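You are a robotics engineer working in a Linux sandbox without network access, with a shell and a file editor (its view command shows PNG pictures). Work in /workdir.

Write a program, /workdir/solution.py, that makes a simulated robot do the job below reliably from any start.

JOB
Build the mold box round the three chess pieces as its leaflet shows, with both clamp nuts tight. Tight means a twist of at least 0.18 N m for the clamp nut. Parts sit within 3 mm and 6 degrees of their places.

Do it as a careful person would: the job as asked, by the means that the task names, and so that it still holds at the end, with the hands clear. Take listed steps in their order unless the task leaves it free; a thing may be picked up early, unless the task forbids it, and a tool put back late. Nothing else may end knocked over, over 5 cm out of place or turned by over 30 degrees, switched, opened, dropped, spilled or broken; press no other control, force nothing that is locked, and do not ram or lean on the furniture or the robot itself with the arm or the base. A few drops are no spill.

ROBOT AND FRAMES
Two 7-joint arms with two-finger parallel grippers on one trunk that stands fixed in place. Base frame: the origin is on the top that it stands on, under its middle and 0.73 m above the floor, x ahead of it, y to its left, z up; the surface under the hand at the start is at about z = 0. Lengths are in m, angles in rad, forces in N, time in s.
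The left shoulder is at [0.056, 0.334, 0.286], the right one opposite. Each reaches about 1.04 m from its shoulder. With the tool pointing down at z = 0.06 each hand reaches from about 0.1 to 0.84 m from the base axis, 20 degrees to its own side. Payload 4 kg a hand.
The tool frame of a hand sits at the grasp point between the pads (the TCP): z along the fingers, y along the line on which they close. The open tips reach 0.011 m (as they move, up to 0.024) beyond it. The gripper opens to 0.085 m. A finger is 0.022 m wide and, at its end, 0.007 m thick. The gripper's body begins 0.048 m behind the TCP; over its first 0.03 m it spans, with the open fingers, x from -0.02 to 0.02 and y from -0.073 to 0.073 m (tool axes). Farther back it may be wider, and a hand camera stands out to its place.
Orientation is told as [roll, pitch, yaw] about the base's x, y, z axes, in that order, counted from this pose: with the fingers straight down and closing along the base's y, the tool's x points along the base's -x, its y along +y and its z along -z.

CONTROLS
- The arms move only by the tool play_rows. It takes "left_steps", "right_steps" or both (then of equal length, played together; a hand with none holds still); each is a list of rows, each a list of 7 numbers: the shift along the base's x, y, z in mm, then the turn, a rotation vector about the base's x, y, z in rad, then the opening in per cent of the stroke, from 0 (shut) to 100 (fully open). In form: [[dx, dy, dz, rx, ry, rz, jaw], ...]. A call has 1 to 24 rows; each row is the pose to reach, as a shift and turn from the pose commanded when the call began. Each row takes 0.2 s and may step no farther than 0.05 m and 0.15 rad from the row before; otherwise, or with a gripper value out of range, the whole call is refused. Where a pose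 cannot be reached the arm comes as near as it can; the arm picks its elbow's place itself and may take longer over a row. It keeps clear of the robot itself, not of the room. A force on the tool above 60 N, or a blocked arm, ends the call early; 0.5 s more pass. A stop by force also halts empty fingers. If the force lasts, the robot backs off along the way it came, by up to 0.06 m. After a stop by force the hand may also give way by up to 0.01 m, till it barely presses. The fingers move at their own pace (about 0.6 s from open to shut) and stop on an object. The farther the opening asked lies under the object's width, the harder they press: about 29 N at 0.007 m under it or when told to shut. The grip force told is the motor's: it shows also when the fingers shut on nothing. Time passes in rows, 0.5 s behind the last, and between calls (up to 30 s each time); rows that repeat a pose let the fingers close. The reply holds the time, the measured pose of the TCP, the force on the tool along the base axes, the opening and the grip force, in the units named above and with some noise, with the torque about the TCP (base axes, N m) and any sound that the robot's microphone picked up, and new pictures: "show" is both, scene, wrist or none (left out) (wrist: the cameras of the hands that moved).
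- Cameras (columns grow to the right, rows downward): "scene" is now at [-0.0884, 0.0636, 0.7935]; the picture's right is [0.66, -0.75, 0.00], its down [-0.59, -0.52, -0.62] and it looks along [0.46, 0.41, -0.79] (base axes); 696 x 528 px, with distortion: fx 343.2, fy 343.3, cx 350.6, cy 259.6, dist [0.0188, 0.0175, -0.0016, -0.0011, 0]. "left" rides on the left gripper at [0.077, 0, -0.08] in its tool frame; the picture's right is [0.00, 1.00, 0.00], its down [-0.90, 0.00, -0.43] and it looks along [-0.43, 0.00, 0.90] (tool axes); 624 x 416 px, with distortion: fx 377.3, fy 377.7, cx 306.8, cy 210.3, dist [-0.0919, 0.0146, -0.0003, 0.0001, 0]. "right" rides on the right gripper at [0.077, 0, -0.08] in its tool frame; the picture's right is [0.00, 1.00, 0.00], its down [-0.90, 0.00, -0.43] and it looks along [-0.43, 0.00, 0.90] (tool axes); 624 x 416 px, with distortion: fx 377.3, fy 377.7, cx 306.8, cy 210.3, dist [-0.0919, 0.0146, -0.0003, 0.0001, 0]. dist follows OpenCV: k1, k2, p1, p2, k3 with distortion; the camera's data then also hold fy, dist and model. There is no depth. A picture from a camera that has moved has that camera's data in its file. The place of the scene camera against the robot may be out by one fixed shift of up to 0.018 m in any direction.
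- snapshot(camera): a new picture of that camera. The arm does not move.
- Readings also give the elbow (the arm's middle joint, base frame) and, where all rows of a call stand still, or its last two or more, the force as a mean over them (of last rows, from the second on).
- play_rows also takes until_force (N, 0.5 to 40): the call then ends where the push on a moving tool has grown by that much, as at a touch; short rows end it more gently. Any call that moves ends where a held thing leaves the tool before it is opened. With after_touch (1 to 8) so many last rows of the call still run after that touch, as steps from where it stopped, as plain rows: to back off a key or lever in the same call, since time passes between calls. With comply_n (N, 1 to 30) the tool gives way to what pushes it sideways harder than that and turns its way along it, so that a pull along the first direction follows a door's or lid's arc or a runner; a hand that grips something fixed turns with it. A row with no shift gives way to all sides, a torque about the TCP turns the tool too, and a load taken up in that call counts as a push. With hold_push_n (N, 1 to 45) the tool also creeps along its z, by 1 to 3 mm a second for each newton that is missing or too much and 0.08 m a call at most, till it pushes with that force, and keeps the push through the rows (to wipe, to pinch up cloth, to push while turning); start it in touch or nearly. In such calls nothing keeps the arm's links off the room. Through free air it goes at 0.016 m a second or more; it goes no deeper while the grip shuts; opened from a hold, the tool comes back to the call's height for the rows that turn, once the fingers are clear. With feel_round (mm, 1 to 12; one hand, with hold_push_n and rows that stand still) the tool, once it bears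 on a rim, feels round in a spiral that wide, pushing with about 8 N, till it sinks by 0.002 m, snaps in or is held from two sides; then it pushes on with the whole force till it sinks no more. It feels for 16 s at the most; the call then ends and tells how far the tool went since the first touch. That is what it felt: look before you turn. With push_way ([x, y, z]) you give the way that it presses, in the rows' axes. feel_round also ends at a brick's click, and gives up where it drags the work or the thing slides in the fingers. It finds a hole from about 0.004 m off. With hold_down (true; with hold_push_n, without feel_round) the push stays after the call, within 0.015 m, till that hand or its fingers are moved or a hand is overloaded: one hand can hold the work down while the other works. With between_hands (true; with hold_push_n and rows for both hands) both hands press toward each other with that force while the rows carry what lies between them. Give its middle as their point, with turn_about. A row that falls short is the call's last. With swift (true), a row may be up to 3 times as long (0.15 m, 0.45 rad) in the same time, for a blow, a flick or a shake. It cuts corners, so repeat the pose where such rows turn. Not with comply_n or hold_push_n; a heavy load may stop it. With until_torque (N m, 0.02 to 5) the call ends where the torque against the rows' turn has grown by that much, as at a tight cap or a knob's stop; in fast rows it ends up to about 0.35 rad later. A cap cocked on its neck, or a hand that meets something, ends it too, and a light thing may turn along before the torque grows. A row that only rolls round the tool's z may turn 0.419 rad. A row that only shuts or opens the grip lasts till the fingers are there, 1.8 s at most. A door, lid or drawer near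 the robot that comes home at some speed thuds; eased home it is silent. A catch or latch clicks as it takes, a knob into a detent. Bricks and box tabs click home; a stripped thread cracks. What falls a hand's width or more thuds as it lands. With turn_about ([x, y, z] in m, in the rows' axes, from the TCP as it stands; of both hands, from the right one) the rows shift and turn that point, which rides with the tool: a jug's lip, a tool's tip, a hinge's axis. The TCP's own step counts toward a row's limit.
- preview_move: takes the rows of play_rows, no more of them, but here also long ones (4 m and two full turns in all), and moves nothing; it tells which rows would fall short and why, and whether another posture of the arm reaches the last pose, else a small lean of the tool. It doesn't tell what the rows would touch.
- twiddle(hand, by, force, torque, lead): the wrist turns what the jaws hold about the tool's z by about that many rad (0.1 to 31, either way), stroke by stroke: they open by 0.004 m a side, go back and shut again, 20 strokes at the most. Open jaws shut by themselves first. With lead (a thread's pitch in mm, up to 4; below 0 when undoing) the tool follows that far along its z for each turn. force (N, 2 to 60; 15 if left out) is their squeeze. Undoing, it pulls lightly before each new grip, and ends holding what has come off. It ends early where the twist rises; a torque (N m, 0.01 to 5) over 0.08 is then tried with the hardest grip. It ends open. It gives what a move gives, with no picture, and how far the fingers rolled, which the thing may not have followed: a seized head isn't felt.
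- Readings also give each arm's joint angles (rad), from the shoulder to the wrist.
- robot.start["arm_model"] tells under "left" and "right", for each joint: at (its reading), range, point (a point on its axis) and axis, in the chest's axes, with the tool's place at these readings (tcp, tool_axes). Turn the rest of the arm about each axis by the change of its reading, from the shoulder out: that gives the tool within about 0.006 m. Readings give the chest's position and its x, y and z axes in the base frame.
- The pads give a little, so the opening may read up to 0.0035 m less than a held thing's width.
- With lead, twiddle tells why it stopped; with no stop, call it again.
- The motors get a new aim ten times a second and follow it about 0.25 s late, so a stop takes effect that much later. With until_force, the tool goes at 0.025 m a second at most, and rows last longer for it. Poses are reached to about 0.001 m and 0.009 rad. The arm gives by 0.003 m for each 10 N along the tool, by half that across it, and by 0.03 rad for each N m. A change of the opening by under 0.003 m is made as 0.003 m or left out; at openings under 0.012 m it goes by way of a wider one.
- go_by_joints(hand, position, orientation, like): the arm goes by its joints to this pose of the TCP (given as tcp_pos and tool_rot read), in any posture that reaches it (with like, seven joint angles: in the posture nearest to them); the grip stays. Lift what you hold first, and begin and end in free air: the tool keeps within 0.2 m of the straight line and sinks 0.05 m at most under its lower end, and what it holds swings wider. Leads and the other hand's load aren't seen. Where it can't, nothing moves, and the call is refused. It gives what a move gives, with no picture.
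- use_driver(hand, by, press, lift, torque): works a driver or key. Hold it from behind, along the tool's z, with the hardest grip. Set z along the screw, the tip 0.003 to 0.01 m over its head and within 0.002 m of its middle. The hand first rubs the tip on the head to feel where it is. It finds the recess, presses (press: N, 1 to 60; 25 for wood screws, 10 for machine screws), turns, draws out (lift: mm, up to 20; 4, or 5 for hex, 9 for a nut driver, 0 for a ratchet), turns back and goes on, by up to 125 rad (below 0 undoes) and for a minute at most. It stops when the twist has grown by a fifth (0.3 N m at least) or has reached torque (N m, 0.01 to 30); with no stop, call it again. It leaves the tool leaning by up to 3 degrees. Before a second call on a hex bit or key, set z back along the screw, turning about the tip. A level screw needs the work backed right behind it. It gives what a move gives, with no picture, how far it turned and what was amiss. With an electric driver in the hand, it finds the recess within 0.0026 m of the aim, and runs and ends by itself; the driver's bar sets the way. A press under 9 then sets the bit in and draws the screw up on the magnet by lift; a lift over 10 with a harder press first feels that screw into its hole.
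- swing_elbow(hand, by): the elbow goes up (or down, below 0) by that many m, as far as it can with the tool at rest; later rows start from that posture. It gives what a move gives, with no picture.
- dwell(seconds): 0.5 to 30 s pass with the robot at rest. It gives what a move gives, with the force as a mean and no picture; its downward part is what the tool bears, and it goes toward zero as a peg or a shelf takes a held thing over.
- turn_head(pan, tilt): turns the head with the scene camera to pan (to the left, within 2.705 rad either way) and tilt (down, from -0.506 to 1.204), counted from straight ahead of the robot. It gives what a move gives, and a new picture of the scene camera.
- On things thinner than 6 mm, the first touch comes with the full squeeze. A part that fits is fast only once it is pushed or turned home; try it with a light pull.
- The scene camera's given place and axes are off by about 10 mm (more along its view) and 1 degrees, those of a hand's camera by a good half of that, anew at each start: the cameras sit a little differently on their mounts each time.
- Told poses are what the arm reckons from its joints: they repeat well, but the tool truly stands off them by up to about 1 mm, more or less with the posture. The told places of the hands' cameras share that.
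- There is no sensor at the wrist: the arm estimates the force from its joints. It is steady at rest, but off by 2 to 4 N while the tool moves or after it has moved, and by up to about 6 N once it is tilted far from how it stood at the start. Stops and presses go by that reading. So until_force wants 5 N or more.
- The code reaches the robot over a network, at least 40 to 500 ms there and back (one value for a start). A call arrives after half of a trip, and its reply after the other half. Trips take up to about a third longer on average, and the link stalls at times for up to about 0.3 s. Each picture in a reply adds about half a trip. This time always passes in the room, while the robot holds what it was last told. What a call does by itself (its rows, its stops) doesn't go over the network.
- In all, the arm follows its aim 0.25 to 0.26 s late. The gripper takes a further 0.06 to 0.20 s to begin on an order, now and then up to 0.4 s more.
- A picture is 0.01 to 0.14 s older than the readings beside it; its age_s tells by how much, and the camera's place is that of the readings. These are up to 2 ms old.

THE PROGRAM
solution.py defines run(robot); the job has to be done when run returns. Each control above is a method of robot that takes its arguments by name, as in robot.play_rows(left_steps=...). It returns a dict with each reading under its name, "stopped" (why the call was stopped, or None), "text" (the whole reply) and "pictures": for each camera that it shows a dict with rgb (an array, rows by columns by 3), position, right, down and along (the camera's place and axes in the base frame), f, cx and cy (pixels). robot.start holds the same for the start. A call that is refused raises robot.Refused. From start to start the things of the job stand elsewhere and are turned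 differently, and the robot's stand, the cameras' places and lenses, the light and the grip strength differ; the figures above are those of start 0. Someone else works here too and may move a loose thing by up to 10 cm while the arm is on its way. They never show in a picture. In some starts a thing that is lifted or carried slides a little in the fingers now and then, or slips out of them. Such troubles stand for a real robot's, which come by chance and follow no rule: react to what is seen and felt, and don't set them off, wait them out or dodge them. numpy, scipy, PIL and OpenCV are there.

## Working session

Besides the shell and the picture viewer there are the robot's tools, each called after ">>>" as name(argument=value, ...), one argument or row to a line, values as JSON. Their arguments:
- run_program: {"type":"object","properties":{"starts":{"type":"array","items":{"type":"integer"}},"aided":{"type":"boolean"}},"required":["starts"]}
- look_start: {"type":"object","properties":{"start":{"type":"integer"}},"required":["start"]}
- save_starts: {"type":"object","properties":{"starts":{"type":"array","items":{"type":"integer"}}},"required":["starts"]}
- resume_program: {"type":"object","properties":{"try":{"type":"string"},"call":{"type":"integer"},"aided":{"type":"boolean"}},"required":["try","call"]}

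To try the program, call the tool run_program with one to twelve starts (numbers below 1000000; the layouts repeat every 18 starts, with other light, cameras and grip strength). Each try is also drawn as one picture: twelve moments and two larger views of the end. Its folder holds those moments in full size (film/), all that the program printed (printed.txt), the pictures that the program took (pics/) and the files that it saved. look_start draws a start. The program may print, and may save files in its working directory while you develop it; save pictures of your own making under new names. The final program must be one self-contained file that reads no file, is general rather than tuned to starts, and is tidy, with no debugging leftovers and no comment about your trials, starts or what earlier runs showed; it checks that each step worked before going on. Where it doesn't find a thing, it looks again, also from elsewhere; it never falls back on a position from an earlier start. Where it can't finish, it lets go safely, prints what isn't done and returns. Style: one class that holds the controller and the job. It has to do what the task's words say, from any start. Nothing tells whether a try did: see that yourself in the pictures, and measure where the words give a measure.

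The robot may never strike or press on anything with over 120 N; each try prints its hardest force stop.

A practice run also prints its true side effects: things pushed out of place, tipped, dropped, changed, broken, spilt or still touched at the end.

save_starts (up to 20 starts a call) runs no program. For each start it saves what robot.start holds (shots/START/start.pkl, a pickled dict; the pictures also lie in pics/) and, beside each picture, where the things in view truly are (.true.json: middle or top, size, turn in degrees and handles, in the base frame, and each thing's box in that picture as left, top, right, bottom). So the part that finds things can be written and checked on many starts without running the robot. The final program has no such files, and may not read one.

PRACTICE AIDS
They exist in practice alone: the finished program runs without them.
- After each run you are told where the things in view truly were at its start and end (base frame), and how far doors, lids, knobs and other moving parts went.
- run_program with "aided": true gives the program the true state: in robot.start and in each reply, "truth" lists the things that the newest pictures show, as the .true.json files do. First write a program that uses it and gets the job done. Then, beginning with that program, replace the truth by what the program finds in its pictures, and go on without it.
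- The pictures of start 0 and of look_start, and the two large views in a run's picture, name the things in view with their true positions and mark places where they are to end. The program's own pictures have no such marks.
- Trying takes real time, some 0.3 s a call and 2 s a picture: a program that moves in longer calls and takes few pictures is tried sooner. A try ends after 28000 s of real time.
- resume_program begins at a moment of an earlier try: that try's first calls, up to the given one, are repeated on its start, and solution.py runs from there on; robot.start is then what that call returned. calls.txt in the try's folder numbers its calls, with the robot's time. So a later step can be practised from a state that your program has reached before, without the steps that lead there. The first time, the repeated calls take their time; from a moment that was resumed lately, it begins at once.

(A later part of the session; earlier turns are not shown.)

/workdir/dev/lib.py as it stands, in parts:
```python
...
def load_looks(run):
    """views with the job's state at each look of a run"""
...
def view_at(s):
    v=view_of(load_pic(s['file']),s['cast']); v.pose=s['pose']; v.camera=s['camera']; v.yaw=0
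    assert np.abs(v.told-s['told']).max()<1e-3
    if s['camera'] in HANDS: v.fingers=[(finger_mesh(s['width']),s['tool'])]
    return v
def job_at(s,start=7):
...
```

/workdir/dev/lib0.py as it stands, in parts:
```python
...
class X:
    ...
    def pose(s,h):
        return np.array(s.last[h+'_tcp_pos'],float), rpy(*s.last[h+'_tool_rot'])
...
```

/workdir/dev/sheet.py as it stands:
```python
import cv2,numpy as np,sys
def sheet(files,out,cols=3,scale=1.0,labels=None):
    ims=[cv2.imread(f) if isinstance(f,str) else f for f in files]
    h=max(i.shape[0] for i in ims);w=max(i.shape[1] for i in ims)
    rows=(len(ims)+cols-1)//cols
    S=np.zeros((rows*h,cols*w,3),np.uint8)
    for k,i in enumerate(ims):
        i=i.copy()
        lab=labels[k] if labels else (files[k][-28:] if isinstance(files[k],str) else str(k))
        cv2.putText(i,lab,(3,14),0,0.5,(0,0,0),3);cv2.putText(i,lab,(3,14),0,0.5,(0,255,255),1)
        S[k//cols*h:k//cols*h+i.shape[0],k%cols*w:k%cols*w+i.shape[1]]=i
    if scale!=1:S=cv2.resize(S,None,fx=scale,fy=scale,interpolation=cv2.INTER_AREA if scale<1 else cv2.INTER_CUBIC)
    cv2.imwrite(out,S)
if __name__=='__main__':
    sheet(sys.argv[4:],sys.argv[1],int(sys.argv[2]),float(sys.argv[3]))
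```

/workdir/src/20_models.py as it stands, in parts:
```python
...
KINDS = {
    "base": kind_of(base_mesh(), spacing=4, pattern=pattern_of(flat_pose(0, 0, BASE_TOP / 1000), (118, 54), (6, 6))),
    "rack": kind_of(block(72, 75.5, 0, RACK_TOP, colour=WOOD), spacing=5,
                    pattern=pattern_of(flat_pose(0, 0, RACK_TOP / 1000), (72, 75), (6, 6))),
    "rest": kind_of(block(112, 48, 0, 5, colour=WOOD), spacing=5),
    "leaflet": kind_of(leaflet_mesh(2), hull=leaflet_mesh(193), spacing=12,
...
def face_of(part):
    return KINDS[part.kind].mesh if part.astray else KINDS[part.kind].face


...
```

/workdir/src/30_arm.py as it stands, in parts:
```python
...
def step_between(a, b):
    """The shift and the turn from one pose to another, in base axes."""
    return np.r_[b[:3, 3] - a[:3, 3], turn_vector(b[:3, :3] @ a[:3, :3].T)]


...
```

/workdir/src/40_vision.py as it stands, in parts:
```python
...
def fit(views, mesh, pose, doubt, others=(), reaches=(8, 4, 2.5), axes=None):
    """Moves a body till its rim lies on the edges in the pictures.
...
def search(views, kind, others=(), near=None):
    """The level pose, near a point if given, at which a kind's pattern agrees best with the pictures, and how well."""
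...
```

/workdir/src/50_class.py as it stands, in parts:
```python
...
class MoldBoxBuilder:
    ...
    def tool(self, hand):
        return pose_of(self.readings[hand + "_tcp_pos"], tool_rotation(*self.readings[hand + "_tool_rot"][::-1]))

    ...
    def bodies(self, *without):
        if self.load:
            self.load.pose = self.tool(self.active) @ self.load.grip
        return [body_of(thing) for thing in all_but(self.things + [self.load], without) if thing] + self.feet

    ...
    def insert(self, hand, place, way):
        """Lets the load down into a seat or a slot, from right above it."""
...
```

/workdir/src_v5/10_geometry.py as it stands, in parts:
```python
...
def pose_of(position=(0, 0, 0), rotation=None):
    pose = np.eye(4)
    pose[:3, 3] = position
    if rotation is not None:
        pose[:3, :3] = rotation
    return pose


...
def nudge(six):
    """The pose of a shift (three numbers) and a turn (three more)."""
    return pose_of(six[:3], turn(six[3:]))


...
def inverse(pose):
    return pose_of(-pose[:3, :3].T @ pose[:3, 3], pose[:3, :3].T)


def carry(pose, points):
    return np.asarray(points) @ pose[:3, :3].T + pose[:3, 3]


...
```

View /workdir/v/s117.jpg

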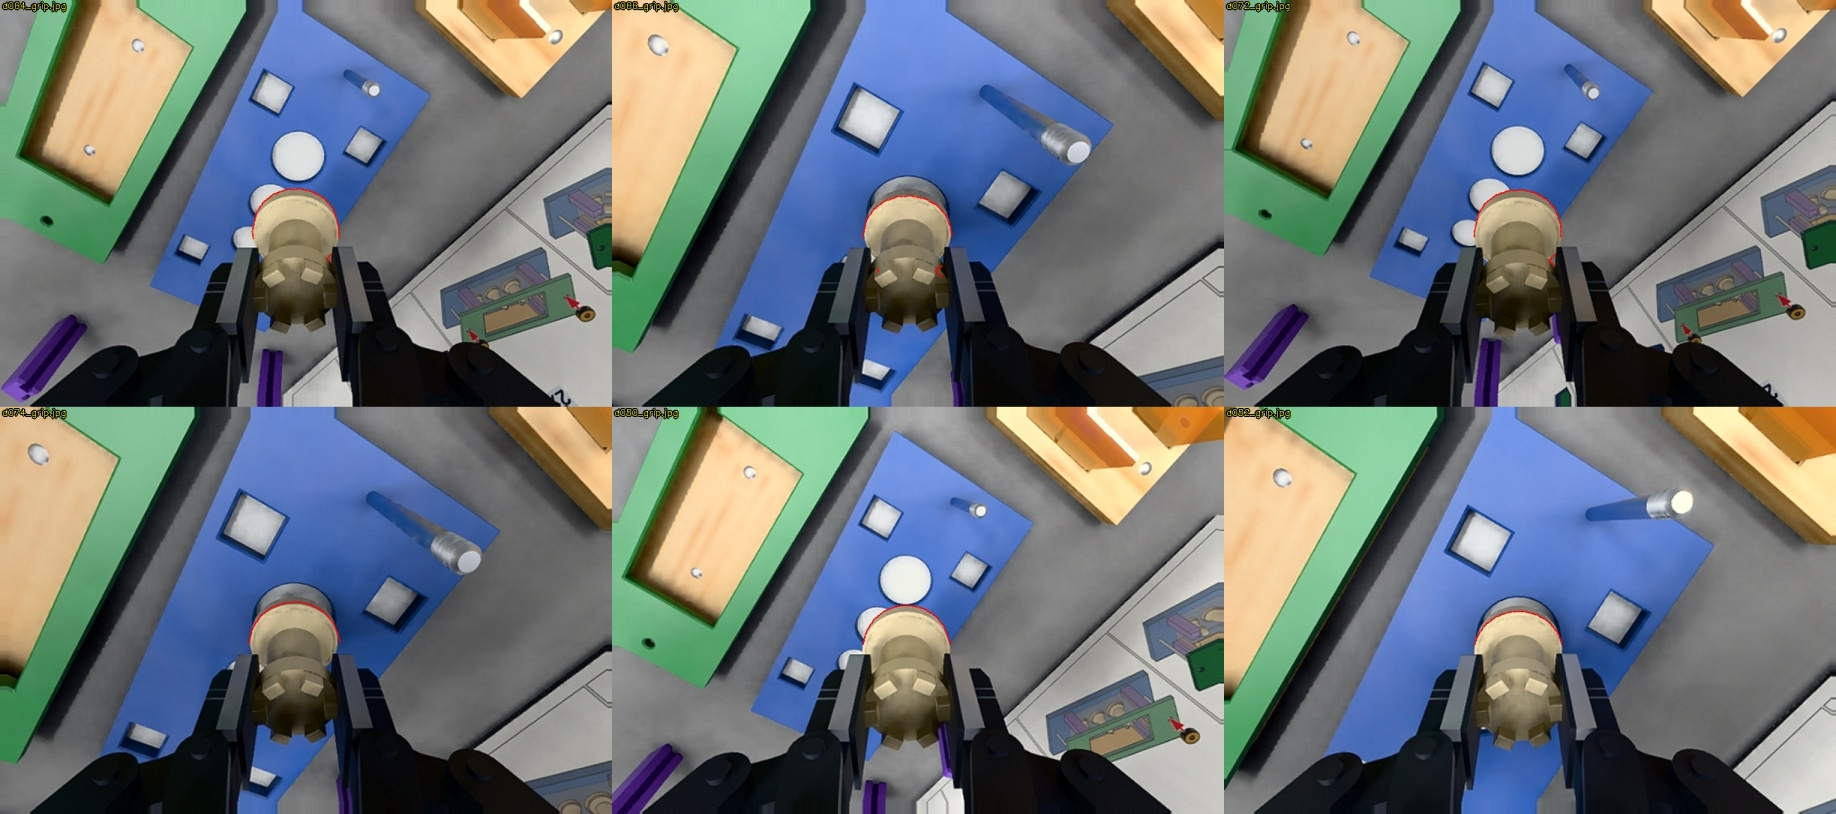

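```bash
cd /workdir; cat dev/lib.py; cat dev/t50.py; ls runs | awk -F_ '{print $1}' | uniq -c | tail -15
```

```text
import glob,json,pickle,sys,time
sys.path.insert(0,'/workdir/dev')
exec(''.join(open(f).read() for f in sorted(glob.glob('/workdir/src/*.py'))))
from sheet import sheet
np.set_printoptions(precision=4,suppress=True,linewidth=200)
def load_pic(path):
    p=json.load(open(path[:-4]+'.json')); p['rgb']=cv2.imread(path)[...,::-1].copy(); return p
def draw(view,bodies,others=(),scale=2,crop=False,size=400):
    os_=[outline(view,m,p,list(others)) for m,p in bodies]
    px=np.vstack([o.pixels for o in os_]+[np.zeros((0,2))])
    im=np.clip(view.rgb[...,::-1],0,255).astype('u1')
    if crop and len(px):
        c=(px.max(0)+px.min(0))/2; s=max(40,np.ptp(px,axis=0).max()*0.6); scale=size/2/s
        im=cv2.warpAffine(im,np.array([[scale,0,size/2-c[0]*scale],[0,scale,size/2-c[1]*scale]]),(size,size),flags=cv2.INTER_CUBIC); px=(px-c)*scale+size/2
    else:
        im=cv2.resize(im,None,fx=scale,fy=scale,interpolation=cv2.INTER_CUBIC); px=(px+0.5)*scale-0.5
    for p in px: cv2.circle(im,tuple(np.round(p).astype(int)),1 if scale>1.3 else 0,(0,0,255),-1)
    return im
def show(pose): return f'{np.round(pose[:3,3]*1000,1)} {np.round(np.degrees(Rotation.from_matrix(pose[:3,:3]).as_euler("xyz")),1)}'
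def load_view(path):
    p=load_pic(path); return view_of(p,colour_cast(p['rgb']))
def load_looks(run):
    """views with the job's state at each look of a run"""
    run=glob.glob(f'/workdir/runs/{run}*')[0]
    out=[]; f=open(f'{run}/looks.pkl','rb')
    pics={p[:-5]+'.png':json.load(open(p))['position'] for p in sorted(glob.glob(f'{run}/pics/*.json')) if 'true' not in p}
    used=set()
    while True:
        try: s=pickle.load(f)
        except EOFError: break
        c=[p for p,q in pics.items() if np.abs(np.array(q)-s['told'][:3,3]).max()<1e-6 and s['camera'] in p.split('/')[-1]]
        s['file']=([p for p in c if p not in used and '/000_' not in p] or c)[0]; used.add(s['file']); out.append(s)
    return out
def view_at(s):
    v=view_of(load_pic(s['file']),s['cast']); v.pose=s['pose']; v.camera=s['camera']; v.yaw=0
    assert np.abs(v.told-s['told']).max()<1e-3
    if s['camera'] in HANDS: v.fingers=[(finger_mesh(s['width']),s['tool'])]
    return v
def job_at(s,start=7):
    J=MoldBoxBuilder(SimpleNamespace(start=pickle.load(open(f'/workdir/shots/{start%18}/start.pkl','rb'))))
    J.things=[SimpleNamespace(**{'astray':False,'doubts':0,**t}) for t in s['things']]; b=J.known('base')
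    if b: J.base.pose=b[0].pose; J.things=[J.base]+all_but(J.things,b)
    J.mounts={h:np.eye(4) for h in HANDS}
    J.parked={h:np.vstack([rod(J.arms[h].shoulder,J.arms[h].shoulder+[0,0,0.4],0.07),rod(J.resting_pose(h,1.6*g,0.27,0)[:3,3]+[0,0,0.08],J.resting_pose(h,1.6*g,0.27,0)[:3,3]+[0,0,0.3],0.11)]) for h,g in zip(HANDS,(1,-1))}
    if b: J.area=np.vstack([carry(t.pose,KINDS[t.kind].mesh.points)[:,:2] for t in J.things if t.kind!='leaflet'])
    for seat in J.seats:
        seat.part=next((t for t in J.known(seat.kind) if np.linalg.norm(t.pose[:3,3]-pose_at(seat)[:3,3])<0.003),None)
    if s['camera'] in HANDS:
        h=s['camera']; J.active=h; J.load=s['load'] and SimpleNamespace(**{'astray':False,**s['load']})
        J.readings[h+'_tcp_pos']=s['tool'][:3,3]; J.readings[h+'_tool_rot']=tool_angles(s['tool']); J.readings[h+'_gripper_width']=s['width']
    return J
def job_of(run,n):
    d=glob.glob(f'/workdir/runs/{run}*')[0]; st=int(d.split('start')[1])
    J=MoldBoxBuilder(SimpleNamespace(start=pickle.load(open(f'/workdir/shots/{st%18}/start.pkl','rb'))))
    vars(J).update(pickle.load(open(f'{d}/state_{n:03d}.pkl','rb')))
    for seat in J.seats: seat.toll=0.0
    return J
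# held walls: where does the orange strip end, against where it should
import sys,re; sys.path.insert(0,'/workdir/dev')
from lib import *
def strip_end(view,part,pose,others):
    kind=KINDS[part.kind]
    up=pose if pose[2,2]>0 else pose@kind.turns[2]
    end=np.sign(carry(inverse(up),view.pose[:3,3])[0])
    xs=np.arange(-14,15,2)/1000
    pts=carry(up,np.c_[end*(kind.half[0]-0.0015+xs),0*xs,0*xs+0.0615])
    seen=in_sight(view,pts,[])
    o=sample(colour_mask(view,ORANGE),project(view,pts)[None])[0]>0.5
    ob=[b for b in others if b[0].colours[0]==ORANGE]
    behind=sample(grown(silhouette(view,ob),3),project(view,pts)[None])[0]>0.5
    return ''.join(' ' if not s else ('O' if b else '#') if a else '.' for s,a,b in zip(seen,o,behind))
for run in sorted(glob.glob('/workdir/runs/'+sys.argv[1]+'*')):
    name=run.split('/')[-1]
    txt=open(run+'/printed.txt').read().split('\n')
    grips={int(l[1:5].split()[0]):l for l in txt if '  grip' in l and l.startswith('[')}
    for s in load_looks(name):
        if s['load'] and 'wall' in s['load']['kind'] and s['load']['width']<0.01 and s['n'] in grips:
            J=job_at(s,int(name.split('start')[1])); v=view_at(s); part=J.load; tool=s['tool']
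            r=fit([v],face_of(part),tool@part.taken,np.array([1.5,0.8,0.4,2,3,2])/1000,J.bodies(part),axes=tool)
            l=grips[s['n']]; e=re.search(r'err (\[.*\]).*tilt (\d+)',l)
            print(name[4:],s['n'],part.kind[:5],'lean %2.0f'%np.degrees(np.arccos(-tool[2,2])),'sup %.2f firm %.2f n %d'%(r.support,r.firmness,r.count),'|'+strip_end(v,part,tool@part.taken,J.bodies(part))+'|',(e.group(1)+' '+e.group(2)) if e else '')
     10 017
      1 018
      1 019
      1 020
      1 021
      1 022
      8 023
      1 024
      1 025
     10 026
      1 027
     12 029
     12 030
     12 031
      1 032
```

```bash
cd /workdir; cat > dev/t51.py <<'E'
# held non-wall parts: plain fit and slid fit at each look, from the grip as taken
import sys,re; sys.path.insert(0,'/workdir/dev')
from lib import *
out=[]
for run in sorted(sum((glob.glob('/workdir/runs/'+a+'*') for a in sys.argv[2:]),[])):
    name=run.split('/')[-1]
    txt=open(run+'/printed.txt').read().split('\n')
    grips={int(l[1:5].split()[0]):l for l in txt if '  grip' in l and l.startswith('[')}
    picks=[int(l[1:5].split()[0]) for l in txt if ' picked ' in l and l.startswith('[')]
    taken={}; nth={}
    try: looks=load_looks(name)
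    except Exception as e: print(name,e); continue
    for s in looks:
        if s['load'] and 'wall' not in s['load']['kind'] and s['n'] in grips and 'taken' in s['load']:
            p=max([q for q in picks if q<s['n']],default=0)
            J=job_at(s,int(name.split('start')[1])); v=view_at(s); part=J.load; tool=s['tool']
            part.taken=taken.setdefault(p,part.taken); nth[p]=nth.get(p,-1)+1
            face,others,pads=face_of(part),J.bodies(part),tool@pose_of((0,0,0.018))
            r=fit([v],face,tool@part.taken,np.array([1.5,0.8,0.4,2,3,2])/1000,others,axes=tool)
            sl=min((fit([v],face,pads@nudge([0,0,a,0,b,0])@inverse(pads)@tool@part.taken,np.array([2,0.8,3,4,80,4])/1000,others,(10,5,2.5),pads) for a,b in product((0.002,0.007,0.012),(0,-0.14,0.14))),key=lambda f:f.miss) if r.miss>0.3 else None
            l=grips[s['n']]; e=re.search(r'err \[(.*)\].*tilt (\d+)',l); tr=None
            if e:
                g=re.search(r'grip \[(.*?)\]',l)
                ts=[t for t in s['truth'] if part.kind in t['name']]
                m=carry(tool@part.taken,KINDS[part.kind].middle); t=min(ts,key=lambda t:np.linalg.norm(m-t['centre'])); tr=(np.array(t['centre'])-m,t['tilt'])
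            out.append(dict(run=name,n=s['n'],pick=p,nth=nth[p],kind=part.kind,r=r,sl=sl,tool=tool,taken=part.taken,tr=tr,file=s['file']))
pickle.dump(out,open(sys.argv[1],'wb')); print(len(out))
E
(time python3 dev/t51.py /workdir/v/g1.pkl 031 026 017) > v/g1.log 2>&1 &
(time python3 dev/t51.py /workdir/v/g2.pkl 029 030 023) > v/g2.log 2>&1; wait; cat v/g1.log v/g2.log
```

```text
588

real	4m26.997s
user	4m54.159s
sys	0m3.298s
382

real	3m41.995s
user	3m40.875s
sys	0m1.284s
```

```bash
cd /workdir; cat > dev/t52.py <<'E'
import sys; sys.path.insert(0,'/workdir/dev')
from lib import *
D=pickle.load(open('/workdir/v/g1.pkl','rb'))+pickle.load(open('/workdir/v/g2.pkl','rb'))
print(len(D))
def loc(d,r):
    return 1000*(r.pose[:3,3]-(d['tool']@d['taken'])[:3,3])
for d in D:
    r,sl=d['r'],d['sl']
    ad=sl is not None and sl.count>=60 and sl.support>0.5 and sl.miss<r.miss-0.11
    true=d['tr'] is not None and (np.abs(d['tr'][0]).max()>0.0025 or min(d['tr'][1],180-d['tr'][1])>2)
    if ad or true or r.support<0.5:
        print(d['run'][:3],d['run'].split('start')[1].rjust(3),str(d['n']).rjust(3),d['nth'],d['kind'][:5].ljust(5),'A' if ad else '-','r %.2f %3d %.2f'%(r.support,r.count,r.miss),
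          'sl %.2f %3d %.2f %s t%.0f'%(sl.support,sl.count,sl.miss,loc(d,sl).round(1),np.degrees(np.linalg.norm(step_between(sl.pose,d['tool']@d['taken'])[3:]))) if sl else '', 'TRUE %s %d'%((1000*d['tr'][0]).round(1),d['tr'][1]) if d['tr'] else '')
E
python3 dev/t52.py | cut -c1-150
```

```text
970
017  16 246 1 post  A r 0.79 249 0.54 sl 0.88 247 0.40 [-0.1 -0.4  0.2] t2 TRUE [-1.   0.2  0.3] 0
017  20 321 0 rook  A r 0.95 119 0.32 sl 0.98 110 0.21 [0.4 0.  0. ] t5 TRUE [-0.3  0.6  0.7] 0
017  20 323 1 rook  - r 0.87 119 0.46 sl 0.84 108 0.47 [ 0.3 -0.1  0.4] t3 TRUE [-0.9  1.1  1.5] 5
017  20 342 1 bisho A r 0.71 172 0.81 sl 0.76 175 0.66 [-0.2  1.2 -1.3] t2 TRUE [-1.3 -1.1 -0.2] 0
017  20 434 0 post  A r 0.28  40 1.48 sl 1.00  68 0.07 [ -1.7   0.7 -10.4] t1 TRUE [ -1.3   0.6 -10.1] 1
017  20 436 1 post  A r 0.70 144 0.69 sl 1.00 151 0.11 [-1.2  1.1 -9.8] t1 TRUE [ -0.9   0.7 -10.1] 1
017  21  93 1 bisho A r 0.64  70 0.81 sl 0.94  84 0.30 [ -0.8  -2.4 -10.8] t5 TRUE [-0.4 -0.2 -0.4] 0
017  21 307 0 frame A r 0.58 230 0.94 sl 0.94 230 0.21 [ 0.3  2.7 -0.3] t1 TRUE [ 0.2  2.7 -1.1] 1
017  21 309 1 frame A r 0.58 234 0.93 sl 0.97 236 0.17 [ 0.   2.5 -0.2] t1 TRUE [-0.5  2.1 -0.3] 0
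017  31 106 1 bisho A r 0.63 101 0.87 sl 0.74  94 0.66 [ 0.6 -0.4  5.3] t6 TRUE [ 0.4  0.9 -0. ] 0
017  31 112 2 bisho A r 0.64  96 0.88 sl 0.92  88 0.48 [ 1.2 -3.4 -1. ] t5 TRUE [0.7 0.1 0.6] 0
017  31 114 3 bisho A r 0.83 105 0.52 sl 0.88 103 0.41 [ 0.5 -0.7 -8.2] t2 TRUE [0.3 0.4 0.5] 1
017  31 183 0 post  A r 0.84 153 0.48 sl 0.94 152 0.32 [ 0.5 -0.6  0.2] t1 TRUE [ 0.7 -0.4  0.4] 1
026  37  95 1 bisho A r 0.69 140 0.81 sl 0.81 139 0.60 [ 1.2  0.7 -0.2] t1 TRUE [-0.  -0.3 -0.5] 1
026  37 167 0 post  A r 0.92 157 0.36 sl 0.97 158 0.19 [-0.3 -0.3 -0.3] t1 TRUE [-0.9 -0.9  0.7] 1
026  37 184 0 post  A r 0.81 159 0.48 sl 0.90 156 0.30 [-1.3 -0.5 -1.8] t1 TRUE [-0.1 -1.5  0.1] 1
026  38 142 1 post  A r 0.91 141 0.39 sl 0.95 142 0.26 [-0.1  1.   0.2] t1 TRUE [0.  0.1 0.8] 1
026  44 691 1 post  A r 0.82 119 0.53 sl 0.91 114 0.36 [ 0.5 -0.1 -0.8] t1 TRUE [ 0.   0.7 -0.1] 179
026  44 697 2 post  A r 0.69  97 0.83 sl 1.00 103 0.16 [-3.5 -1.2 -1.9] t4 TRUE [-1.2  0.1  0.6] 175
026  44 699 3 post  A r 0.59 111 0.90 sl 0.96 118 0.25 [-4.4 -1.5 -0.3] t7 TRUE [-1.3 -0.7  1. ] 178
026  44 705 4 post  A r 0.50 101 1.13 sl 1.00 105 0.19 [-11.8  -3.8  -0.1] t14 TRUE [-3.9 -1.4  2. ] 170
026  44 707 5 post  A r 0.42 116 1.25 sl 0.93 113 0.31 [-9.9 -3.8 -3.5] t13 TRUE [-4.  -1.5  1.8] 178
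026  44 768 0 post  A r 0.97 146 0.33 sl 0.97 145 0.21 [ 0.  -0.6  0.4] t1 TRUE [ 0.8 -0.1 -0. ] 179
026  44 776 2 post  A r 0.86 136 0.58 sl 0.99 135 0.21 [-3.3 -2.6  0. ] t3 TRUE [-0.1 -0.2  0.4] 176
026  44 778 3 post  A r 0.88 134 0.54 sl 0.98 137 0.15 [-3.1 -2.3  0.2] t3 TRUE [0.3 0.2 0.5] 179
026  44 784 4 post  A r 0.55 145 1.01 sl 0.98 132 0.23 [-4.8 -2.9  0.5] t6 TRUE [-0.8 -0.7  0.1] 176
026  44 786 5 post  A r 0.62 146 0.85 sl 1.00 133 0.09 [-4.2 -2.4  0.5] t5 TRUE [ 0.1 -0.5  0.2] 179
026  44 817 2 post  A r 0.59 143 0.92 sl 0.96 131 0.29 [-5.4 -2.5 -0.1] t5 TRUE [-1.3  0.1  0.7] 173
026  44 819 3 post  A r 0.55 141 0.96 sl 0.96 129 0.18 [-5.2 -2.4  0.5] t6 TRUE [-0.8 -0.   0.5] 179
026  44 825 4 post  A r 0.44 142 1.20 sl 0.88 129 0.38 [-6.2 -2.6  0.7] t7 TRUE [-1.1  0.3  0.7] 177
026  44 827 5 post  A r 0.60 141 0.89 sl 0.98 128 0.13 [-5.9 -2.7  0.7] t7 TRUE [-1.2  0.1  1.2] 179
026  44 849 0 post  A r 0.43 148 1.23 sl 0.99 157 0.18 [  1.4  -0.3 -11.1] t3 TRUE [  0.8   0.4 -11.9] 178
026  44 851 1 post  A r 0.44 145 1.18 sl 1.00 158 0.09 [  0.9  -0.4 -11.8] t3 TRUE [  0.3  -0.  -11.9] 179
026  44 857 2 post  A r 0.54 140 1.03 sl 0.96 137 0.30 [ -8.8  -5.4 -11.8] t6 TRUE [ -3.6  -1.8 -11.2] 169
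026  44 859 3 post  A r 0.63 139 0.92 sl 0.96 135 0.18 [ -7.   -4.1 -11.7] t7 TRUE [ -2.6  -1.3 -11.6] 179
026  44 865 4 post  A r 0.19 138 1.65 sl 0.78 123 0.55 [-11.3  -5.7  -9.9] t12 TRUE [ -3.8  -1.7 -11.2] 174
026  44 867 5 post  A r 0.31 133 1.49 sl 0.95 118 0.28 [-10.2  -5.1 -11.5] t11 TRUE [ -3.5  -1.1 -11. ] 180
026  49 116 1 rook  A r 0.67  84 0.73 sl 0.86  93 0.38 [ -0.7  -1.3 -10.5] t3 TRUE [-0.1 -0.5  1.6] 0
026  51 386 4 post  A r 0.94 149 0.49 sl 0.98 152 0.25 [-0.   4.3 -1. ] t3 TRUE [0.3 1.6 0.5] 175
026  51 388 5 post  A r 0.77 133 0.65 sl 0.97 126 0.20 [-0.2  4.2  0.4] t3 TRUE [-0.6  1.3  0.4] 178
031 110 175 0 post  A r 0.87 142 0.38 sl 0.92 143 0.27 [ 1.4 -0.3  0.5] t1 
031 110 301 0 frame A r 0.87 148 0.45 sl 0.95 146 0.34 [ 1.7 -0.6  0.9] t3 
031 111  81 0 bisho A r 0.84 185 0.54 sl 0.89 177 0.38 [0.6 0.1 0.1] t1 
031 111 294 0 frame A r 0.57 235 0.99 sl 0.93 246 0.25 [0.1 2.6 0.3] t1 
031 111 296 1 frame A r 0.55 240 1.01 sl 0.92 249 0.29 [0.2 2.3 0.1] t1 
031 112 142 0 post  A r 0.89 145 0.39 sl 0.91 144 0.28 [0.8 0.3 0. ] t1 
031 113 153 0 post  A r 0.87 145 0.44 sl 0.90 151 0.29 [-0.8 -0.4 -0.6] t1 
031 116  70 1 rook  A r 0.58 113 1.02 sl 0.95 125 0.37 [ 1.3 -0.3 -1.1] t1 
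031 116  87 1 bisho A r 0.64  90 0.86 sl 0.75 112 0.63 [  0.5  -1.9 -12. ] t6 
031 116 102 0 pawn  A r 0.81  74 0.46 sl 0.94  79 0.34 [0.5 0.3 0. ] t1 
031 116 104 1 pawn  A r 0.79  90 0.63 sl 0.99  69 0.29 [-3.1  5.6  1. ] t10 
031 117  66 1 rook  A r 0.56 108 0.97 sl 0.92 100 0.32 [-0.8 -0.4  7.2] t3 
031 117  74 3 rook  A r 0.84 121 0.53 sl 0.92  88 0.41 [-1.9 -0.1  9.4] t4 
031 117  80 4 rook  A r 0.18 114 1.61 sl 0.94  95 0.28 [ 1.6 -4.4  2.3] t6 
031 117  82 5 rook  A r 0.63 121 0.92 sl 0.82 106 0.51 [ 0.5 -3.4 -6.7] t8 
031 117 106 1 rook  A r 0.52 114 0.99 sl 0.75 121 0.65 [-1.9  2.4 -8.3] t2 
031 117 124 1 bisho A r 0.44 138 1.14 sl 0.75 124 0.77 [-0.5 -0.4  4.7] t7 
031 117 132 3 bisho A r 0.43 136 1.21 sl 0.73 124 0.84 [-0.7  0.7  7.2] t6 
031 117 226 0 post  A r 0.73 193 0.73 sl 1.00 195 0.15 [ 0.4 -1.1 -1.9] t0 
031 118  65 1 rook  A r 0.66 106 0.82 sl 0.79 107 0.61 [-0.5  0.8  5.1] t3 
031 118  71 2 rook  A r 0.95 116 0.33 sl 1.00 127 0.21 [-1.1  1.9  0.2] t4 
031 118  73 3 rook  A r 0.54 109 1.01 sl 0.67  97 0.72 [-0.3  0.6  6.2] t23 
031 118  81 5 rook  A r 0.79 113 0.60 sl 0.88 127 0.43 [-1.1  2.9  2.4] t4 
029  72  75 0 rook  A r 0.74 121 0.69 sl 1.00 117 0.22 [ 0.2 -0.3  8.5] t0 TRUE [-1.1  0.2  9.7] 0
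029  72  77 1 rook  A r 0.63 138 0.82 sl 0.90 124 0.45 [-0.1  0.1  8.8] t0 TRUE [-1.8  0.4  9.7] 0
029  72  95 0 bisho - r 0.89 192 0.48 sl 0.90 192 0.39 [ 0.1 -0.4 -3.4] t1 TRUE [-0.3  0.3 -3.8] 0
029  72  97 1 bisho - r 0.76 137 0.62 sl 0.72 138 0.67 [ 0.5  0.5 -2.6] t1 TRUE [-0.3  0.9 -3.1] 1
029  73 155 1 bisho A r 0.66 113 0.90 sl 0.76  96 0.72 [ 1.  -1.7  3.8] t8 TRUE [-0.3 -0.2 -0.4] 0
029  75  68 1 rook  A r 0.76  90 0.63 sl 0.92  90 0.33 [0.4 0.5 8.1] t3 TRUE [0.3 0.1 1.7] 0
029  75  76 3 rook  A r 0.63  90 0.94 sl 0.82 105 0.59 [-0.   1.6  7.1] t4 TRUE [-0.3  0.5  2.4] 0
029  75  84 5 rook  A r 0.54  89 1.01 sl 0.68 116 0.75 [-0.3  2.   7.8] t7 TRUE [-0.1  0.8  2.5] 0
029  75 126 1 bisho A r 0.57 127 0.98 sl 0.65 110 0.84 [ 0.  -1.2  5.3] t9 TRUE [-0.5  0.7 -0. ] 1
029  75 132 2 bisho A r 0.36 148 1.33 sl 0.97 116 0.28 [-0.3 -5.6  0.2] t9 TRUE [-0.8 -0.9  2.8] 1
029  75 134 3 bisho A r 0.50 132 1.06 sl 0.57 141 0.95 [ 0.3 -0.7 -5.3] t4 TRUE [-0.1 -0.9  2.6] 1
029  83  89 1 bisho A r 0.67  99 0.81 sl 0.81 114 0.57 [ -0.4  -1.8 -12.3] t5 TRUE [ 0.4 -0.4 -0.2] 0
029  83 141 0 post  A r 0.95 148 0.33 sl 1.00 146 0.20 [-0.7  0.4 -0.8] t1 TRUE [-0.5  0.3  1.1] 1
029  84 107 1 bisho A r 0.68  87 0.78 sl 0.76 116 0.61 [ -0.4  -1.1 -12.8] t3 TRUE [-0.1  0.7 -0.4] 0
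029  85  87 1 bisho A r 0.63 103 0.94 sl 0.78 125 0.60 [-0.8  3.7 -9. ] t12 TRUE [ 0.1 -0.  -0.1] 0
029  87  81 1 rook  A r 0.72 119 0.73 sl 0.81 105 0.52 [-0.8  0.4  4.6] t0 TRUE [-0.2 -0.  -1. ] 0
029  87  89 3 rook  A r 0.72 120 0.74 sl 0.82 105 0.56 [-1.4  0.2  5. ] t5 TRUE [-1.   0.2 -1.6] 0
030 103  97 0 bisho A r 0.82 104 0.54 sl 0.98 105 0.26 [0.3 2.1 6.6] t3 TRUE [-0.6  0.1 -0.2] 1
030 103 123 0 bisho A r 0.89  99 0.40 sl 0.97 100 0.25 [-0.3 -0.8 -1.5] t1 TRUE [-1.4 -1.1  0.4] 0
030 103 125 1 bisho A r 0.57 101 0.92 sl 0.75  88 0.74 [-1.7 -2.5  4.5] t7 TRUE [-1.  -1.5 -0.4] 1
030 104 167 1 pawn  A r 0.69  78 0.80 sl 0.81 102 0.52 [  0.3  -1.4 -12.9] t8 TRUE [ 0.  -1.4  0.6] 0
030 104 205 0 post  A r 0.49 170 1.12 sl 0.98 185 0.21 [  0.7   1.2 -12.5] t1 TRUE [ -0.5   0.9 -13.4] 1
030 104 207 1 post  A r 0.46 170 1.13 sl 0.93 187 0.34 [  1.1   1.1 -11.9] t1 TRUE [ -1.2   1.1 -12.9] 0
030 104 224 1 post  - r 0.98 159 0.18  TRUE [-0.9 -0.3 -2.6] 0
030 105  69 1 rook  A r 0.59  93 0.89 sl 0.80  99 0.53 [ 1.4 -0.7  7. ] t7 TRUE [0.6 0.2 1.5] 0
030 105  75 2 rook  - r 0.98 102 0.26  TRUE [ 0.4 -0.2  2.6] 5
030 105  77 3 rook  A r 0.52  94 1.03 sl 0.69 120 0.71 [ 3.   0.5 -9.9] t4 TRUE [ 0.5 -0.1  3. ] 1
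030 105 738 0 post  A r 0.96  96 0.37 sl 1.00  96 0.10 [ 0.5 -0.8 -0. ] t1 TRUE [-0.7  0.1  0.5] 1
030 105 740 1 post  A r 0.89 119 0.47 sl 0.91 118 0.33 [-0.1 -1.1 -1.1] t1 TRUE [-0.6 -0.4  0.8] 0
030 105 1063 2 pawn  A r 0.80  94 0.66 sl 0.88  88 0.54 [-5.7 -1.9  2.9] t7 TRUE [-2.   1.   2.9] 15
030 105 1065 3 pawn  - r 0.00   0 inf sl 0.00   0 inf [ 0.2 -0.  -2. ] t0 TRUE [-2.8  0.4  3.1] 9
030 106 168 1 post  A r 0.94 139 0.38 sl 0.96 139 0.24 [ 0.6  0.4 -0.1] t1 TRUE [0.4 0.4 0.1] 0
030  95 334 0 post  A r 0.66 130 0.86 sl 0.80 132 0.49 [-0.5  0.2 -0.4] t1 TRUE [-0.   0.5 -0.3] 1
030  96 104 1 pawn  A r 0.93  86 0.35 sl 1.00  63 0.20 [-1.3  4.7  3.6] t12 TRUE [-0.1  0.   0.6] 0
030  97  91 1 bisho A r 0.72 123 0.73 sl 0.80 128 0.59 [ 0.4 -1.5 -1.5] t1 TRUE [-0.1  1.   0.6] 0
030  98 130 1 pawn  A r 0.89  88 0.38 sl 0.97  88 0.26 [-0.5  0.1 -0.3] t1 TRUE [ 1.3 -0.2 -0.1] 0
```

```bash
cd /workdir; grep -nE "TROUBLE|SETTLE|examined|sought|forget|DROPPED|GIVE UP|SOUND|  (nut|pawn|rook|bishop) " runs/030_start97/printed.txt | cut -c1-170 | head -60; sed -n 1,17p src/00_head.py; grep -n "^PARTS\|^SMALL_PARTS\|^STEPS" -A2 src/20_models.py; grep -n "def apart" -A4 src/*.py
```

```text
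42:[ 54 t141 c20 w153]    pawn [ 356.2 -145.9   -0.2] [-0. -0. -0.] True err [ 0.2 -0.9  0. ] yaw -154 tilt 0
45:[ 54 t141 c20 w153]    rook [ 155.6 -151.6   -0.1] [0. 0. 0.] False err [ 0.6 -0.6 -1.6] yaw -108 tilt 0
47:[ 54 t141 c20 w153]    nut [106.5 -16.2  -0.1] [ 0. -0.  0.] False err [ 0.5 -1.2 -0.1] yaw 118 tilt 0
48:[ 54 t141 c20 w153]    nut [235.2 291.7  -0.3] [-0. -0. -0.] False err [ 0.2 -1.3 -0.3] yaw -151 tilt 0
50:[ 54 t141 c20 w153]    bishop [ 417.7 -313.4   -0. ] [-0. -0. -0.] False err [-0.3 -0.4 -0.5] yaw -27 tilt 0
57:[ 65 t177 c23 w185]   forget rook [ 0.155 -0.15   0.   ]
74:[ 86 t223 c26 w233]   forget bishop [ 0.418 -0.314  0.   ]
90:[103 t256 c31 w280]   forget pawn [ 0.357 -0.146  0.   ]
95:[106 t262 c31 w288] GIVE UP pawn
96:[106 t262 c32 w289] TROUBLE RuntimeError('the pawn has shifted in the fingers')
108:[124 t309 c35 w345]   forget pawn [ 0.229  0.027 -0.001]
109:[124 t309 c36 w347] examined ['pawn'] [0.23  0.027 0.021]
110:[124 t309 c36 w347]   forget nut [ 0.106 -0.015 -0.   ]
115:[132 t324 c37 w366] SETTLE nut [232.2  22.3  14. ] [180.  -0.  -0.] astray err [126.2  37.3   0. ] yaw 100 tilt 0
116:[132 t324 c37 w366] examined ['pawn', 'nut'] [0.232 0.023 0.02 ]
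120:[138 t335 c39 w378] SETTLE pawn [105.4 -17.    6.1] [-26.1  -9.7 -73.4] astray err [-118.2  -34.     0.7] yaw 139 tilt 0
121:[138 t335 c39 w378] examined ['pawn'] [ 0.112 -0.024  0.02 ]
122:[138 t335 c39 w378] sought pawn
129:[145 t350 c42 w394]   forget pawn [ 0.105 -0.017  0.006]
130:[145 t350 c42 w394] TROUBLE RuntimeError('the fingers did not close on the pawn')
139:[159 t379 c44 w423] SETTLE pawn [105.3 -17.2   6.3] [-27.5  -7.9 -63.2] astray err [-118.7  -33.1    0.8] yaw 146 tilt 0
140:[159 t379 c44 w423] examined ['pawn'] [ 0.106 -0.016  0.02 ]
141:[159 t379 c44 w423] sought pawn
148:[168 t405 c50 w451]   forget pawn [ 0.105 -0.017  0.006]
149:[168 t405 c50 w451] TROUBLE RuntimeError('the fingers did not close on the pawn')
158:[180 t428 c52 w476] SETTLE pawn [105.7 -16.5   5.7] [-23.9 -10.8 -84.4] astray err [-117.7  -34.8    0.7] yaw 133 tilt 0
159:[180 t428 c52 w476] examined ['pawn'] [ 0.106 -0.016  0.02 ]
160:[180 t428 c52 w476] sought pawn
168:[191 t463 c56 w504]   forget pawn [ 0.105 -0.016  0.006]
169:[191 t463 c56 w504] TROUBLE RuntimeError('the fingers did not close on the pawn')
178:[204 t491 c59 w527] SETTLE pawn [104.8 -14.1   5.9] [ -27.     3.2 -119. ] astray err [-118.9  -42.9    0.7] yaw 69 tilt 0
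179:[204 t491 c59 w527] examined ['pawn'] [ 0.106 -0.015  0.02 ]
180:[204 t491 c59 w527] sought pawn
187:[211 t506 c62 w541]   forget pawn [ 0.105 -0.014  0.006]
188:[211 t506 c62 w541] TROUBLE RuntimeError('the fingers did not close on the pawn')
"""Builds the mold box round the three chess pieces.

The order is the leaflet's: chess pieces, corner posts, walls, top frame, clamp nuts.
Parts are found by their colour and measured by fitting their outlines in the pictures
of the hand cameras, which are first calibrated on the mold base. Each part is looked at
before it is taken, again in the hand over its seat, and once more after it is let go.
"""
from functools import cache
from itertools import product
from types import SimpleNamespace

import cv2
import numpy as np
from scipy.optimize import least_squares
from scipy.spatial import Delaunay, KDTree
from scipy.spatial.transform import Rotation

163:STEPS = (("rook", "bishop", "pawn"), ("post",), ("short wall", "long wall"), ("frame",), ("nut",))
164:SMALL_PARTS = {PURPLE: ("post",), IVORY: ("rook", "bishop", "pawn", "nut")}
165:PARTS = {**SMALL_PARTS, ORANGE: ("short wall", "long wall"), GREEN: ("frame",)}
166-
167-
src/10_geometry.py:65:def apart(a, b):
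src/10_geometry.py-66-    """Level distance between two poses."""
src/10_geometry.py-67-    return np.hypot(*(a[:2, 3] - b[:2, 3]))
src/10_geometry.py-68-
src/10_geometry.py-69-
```

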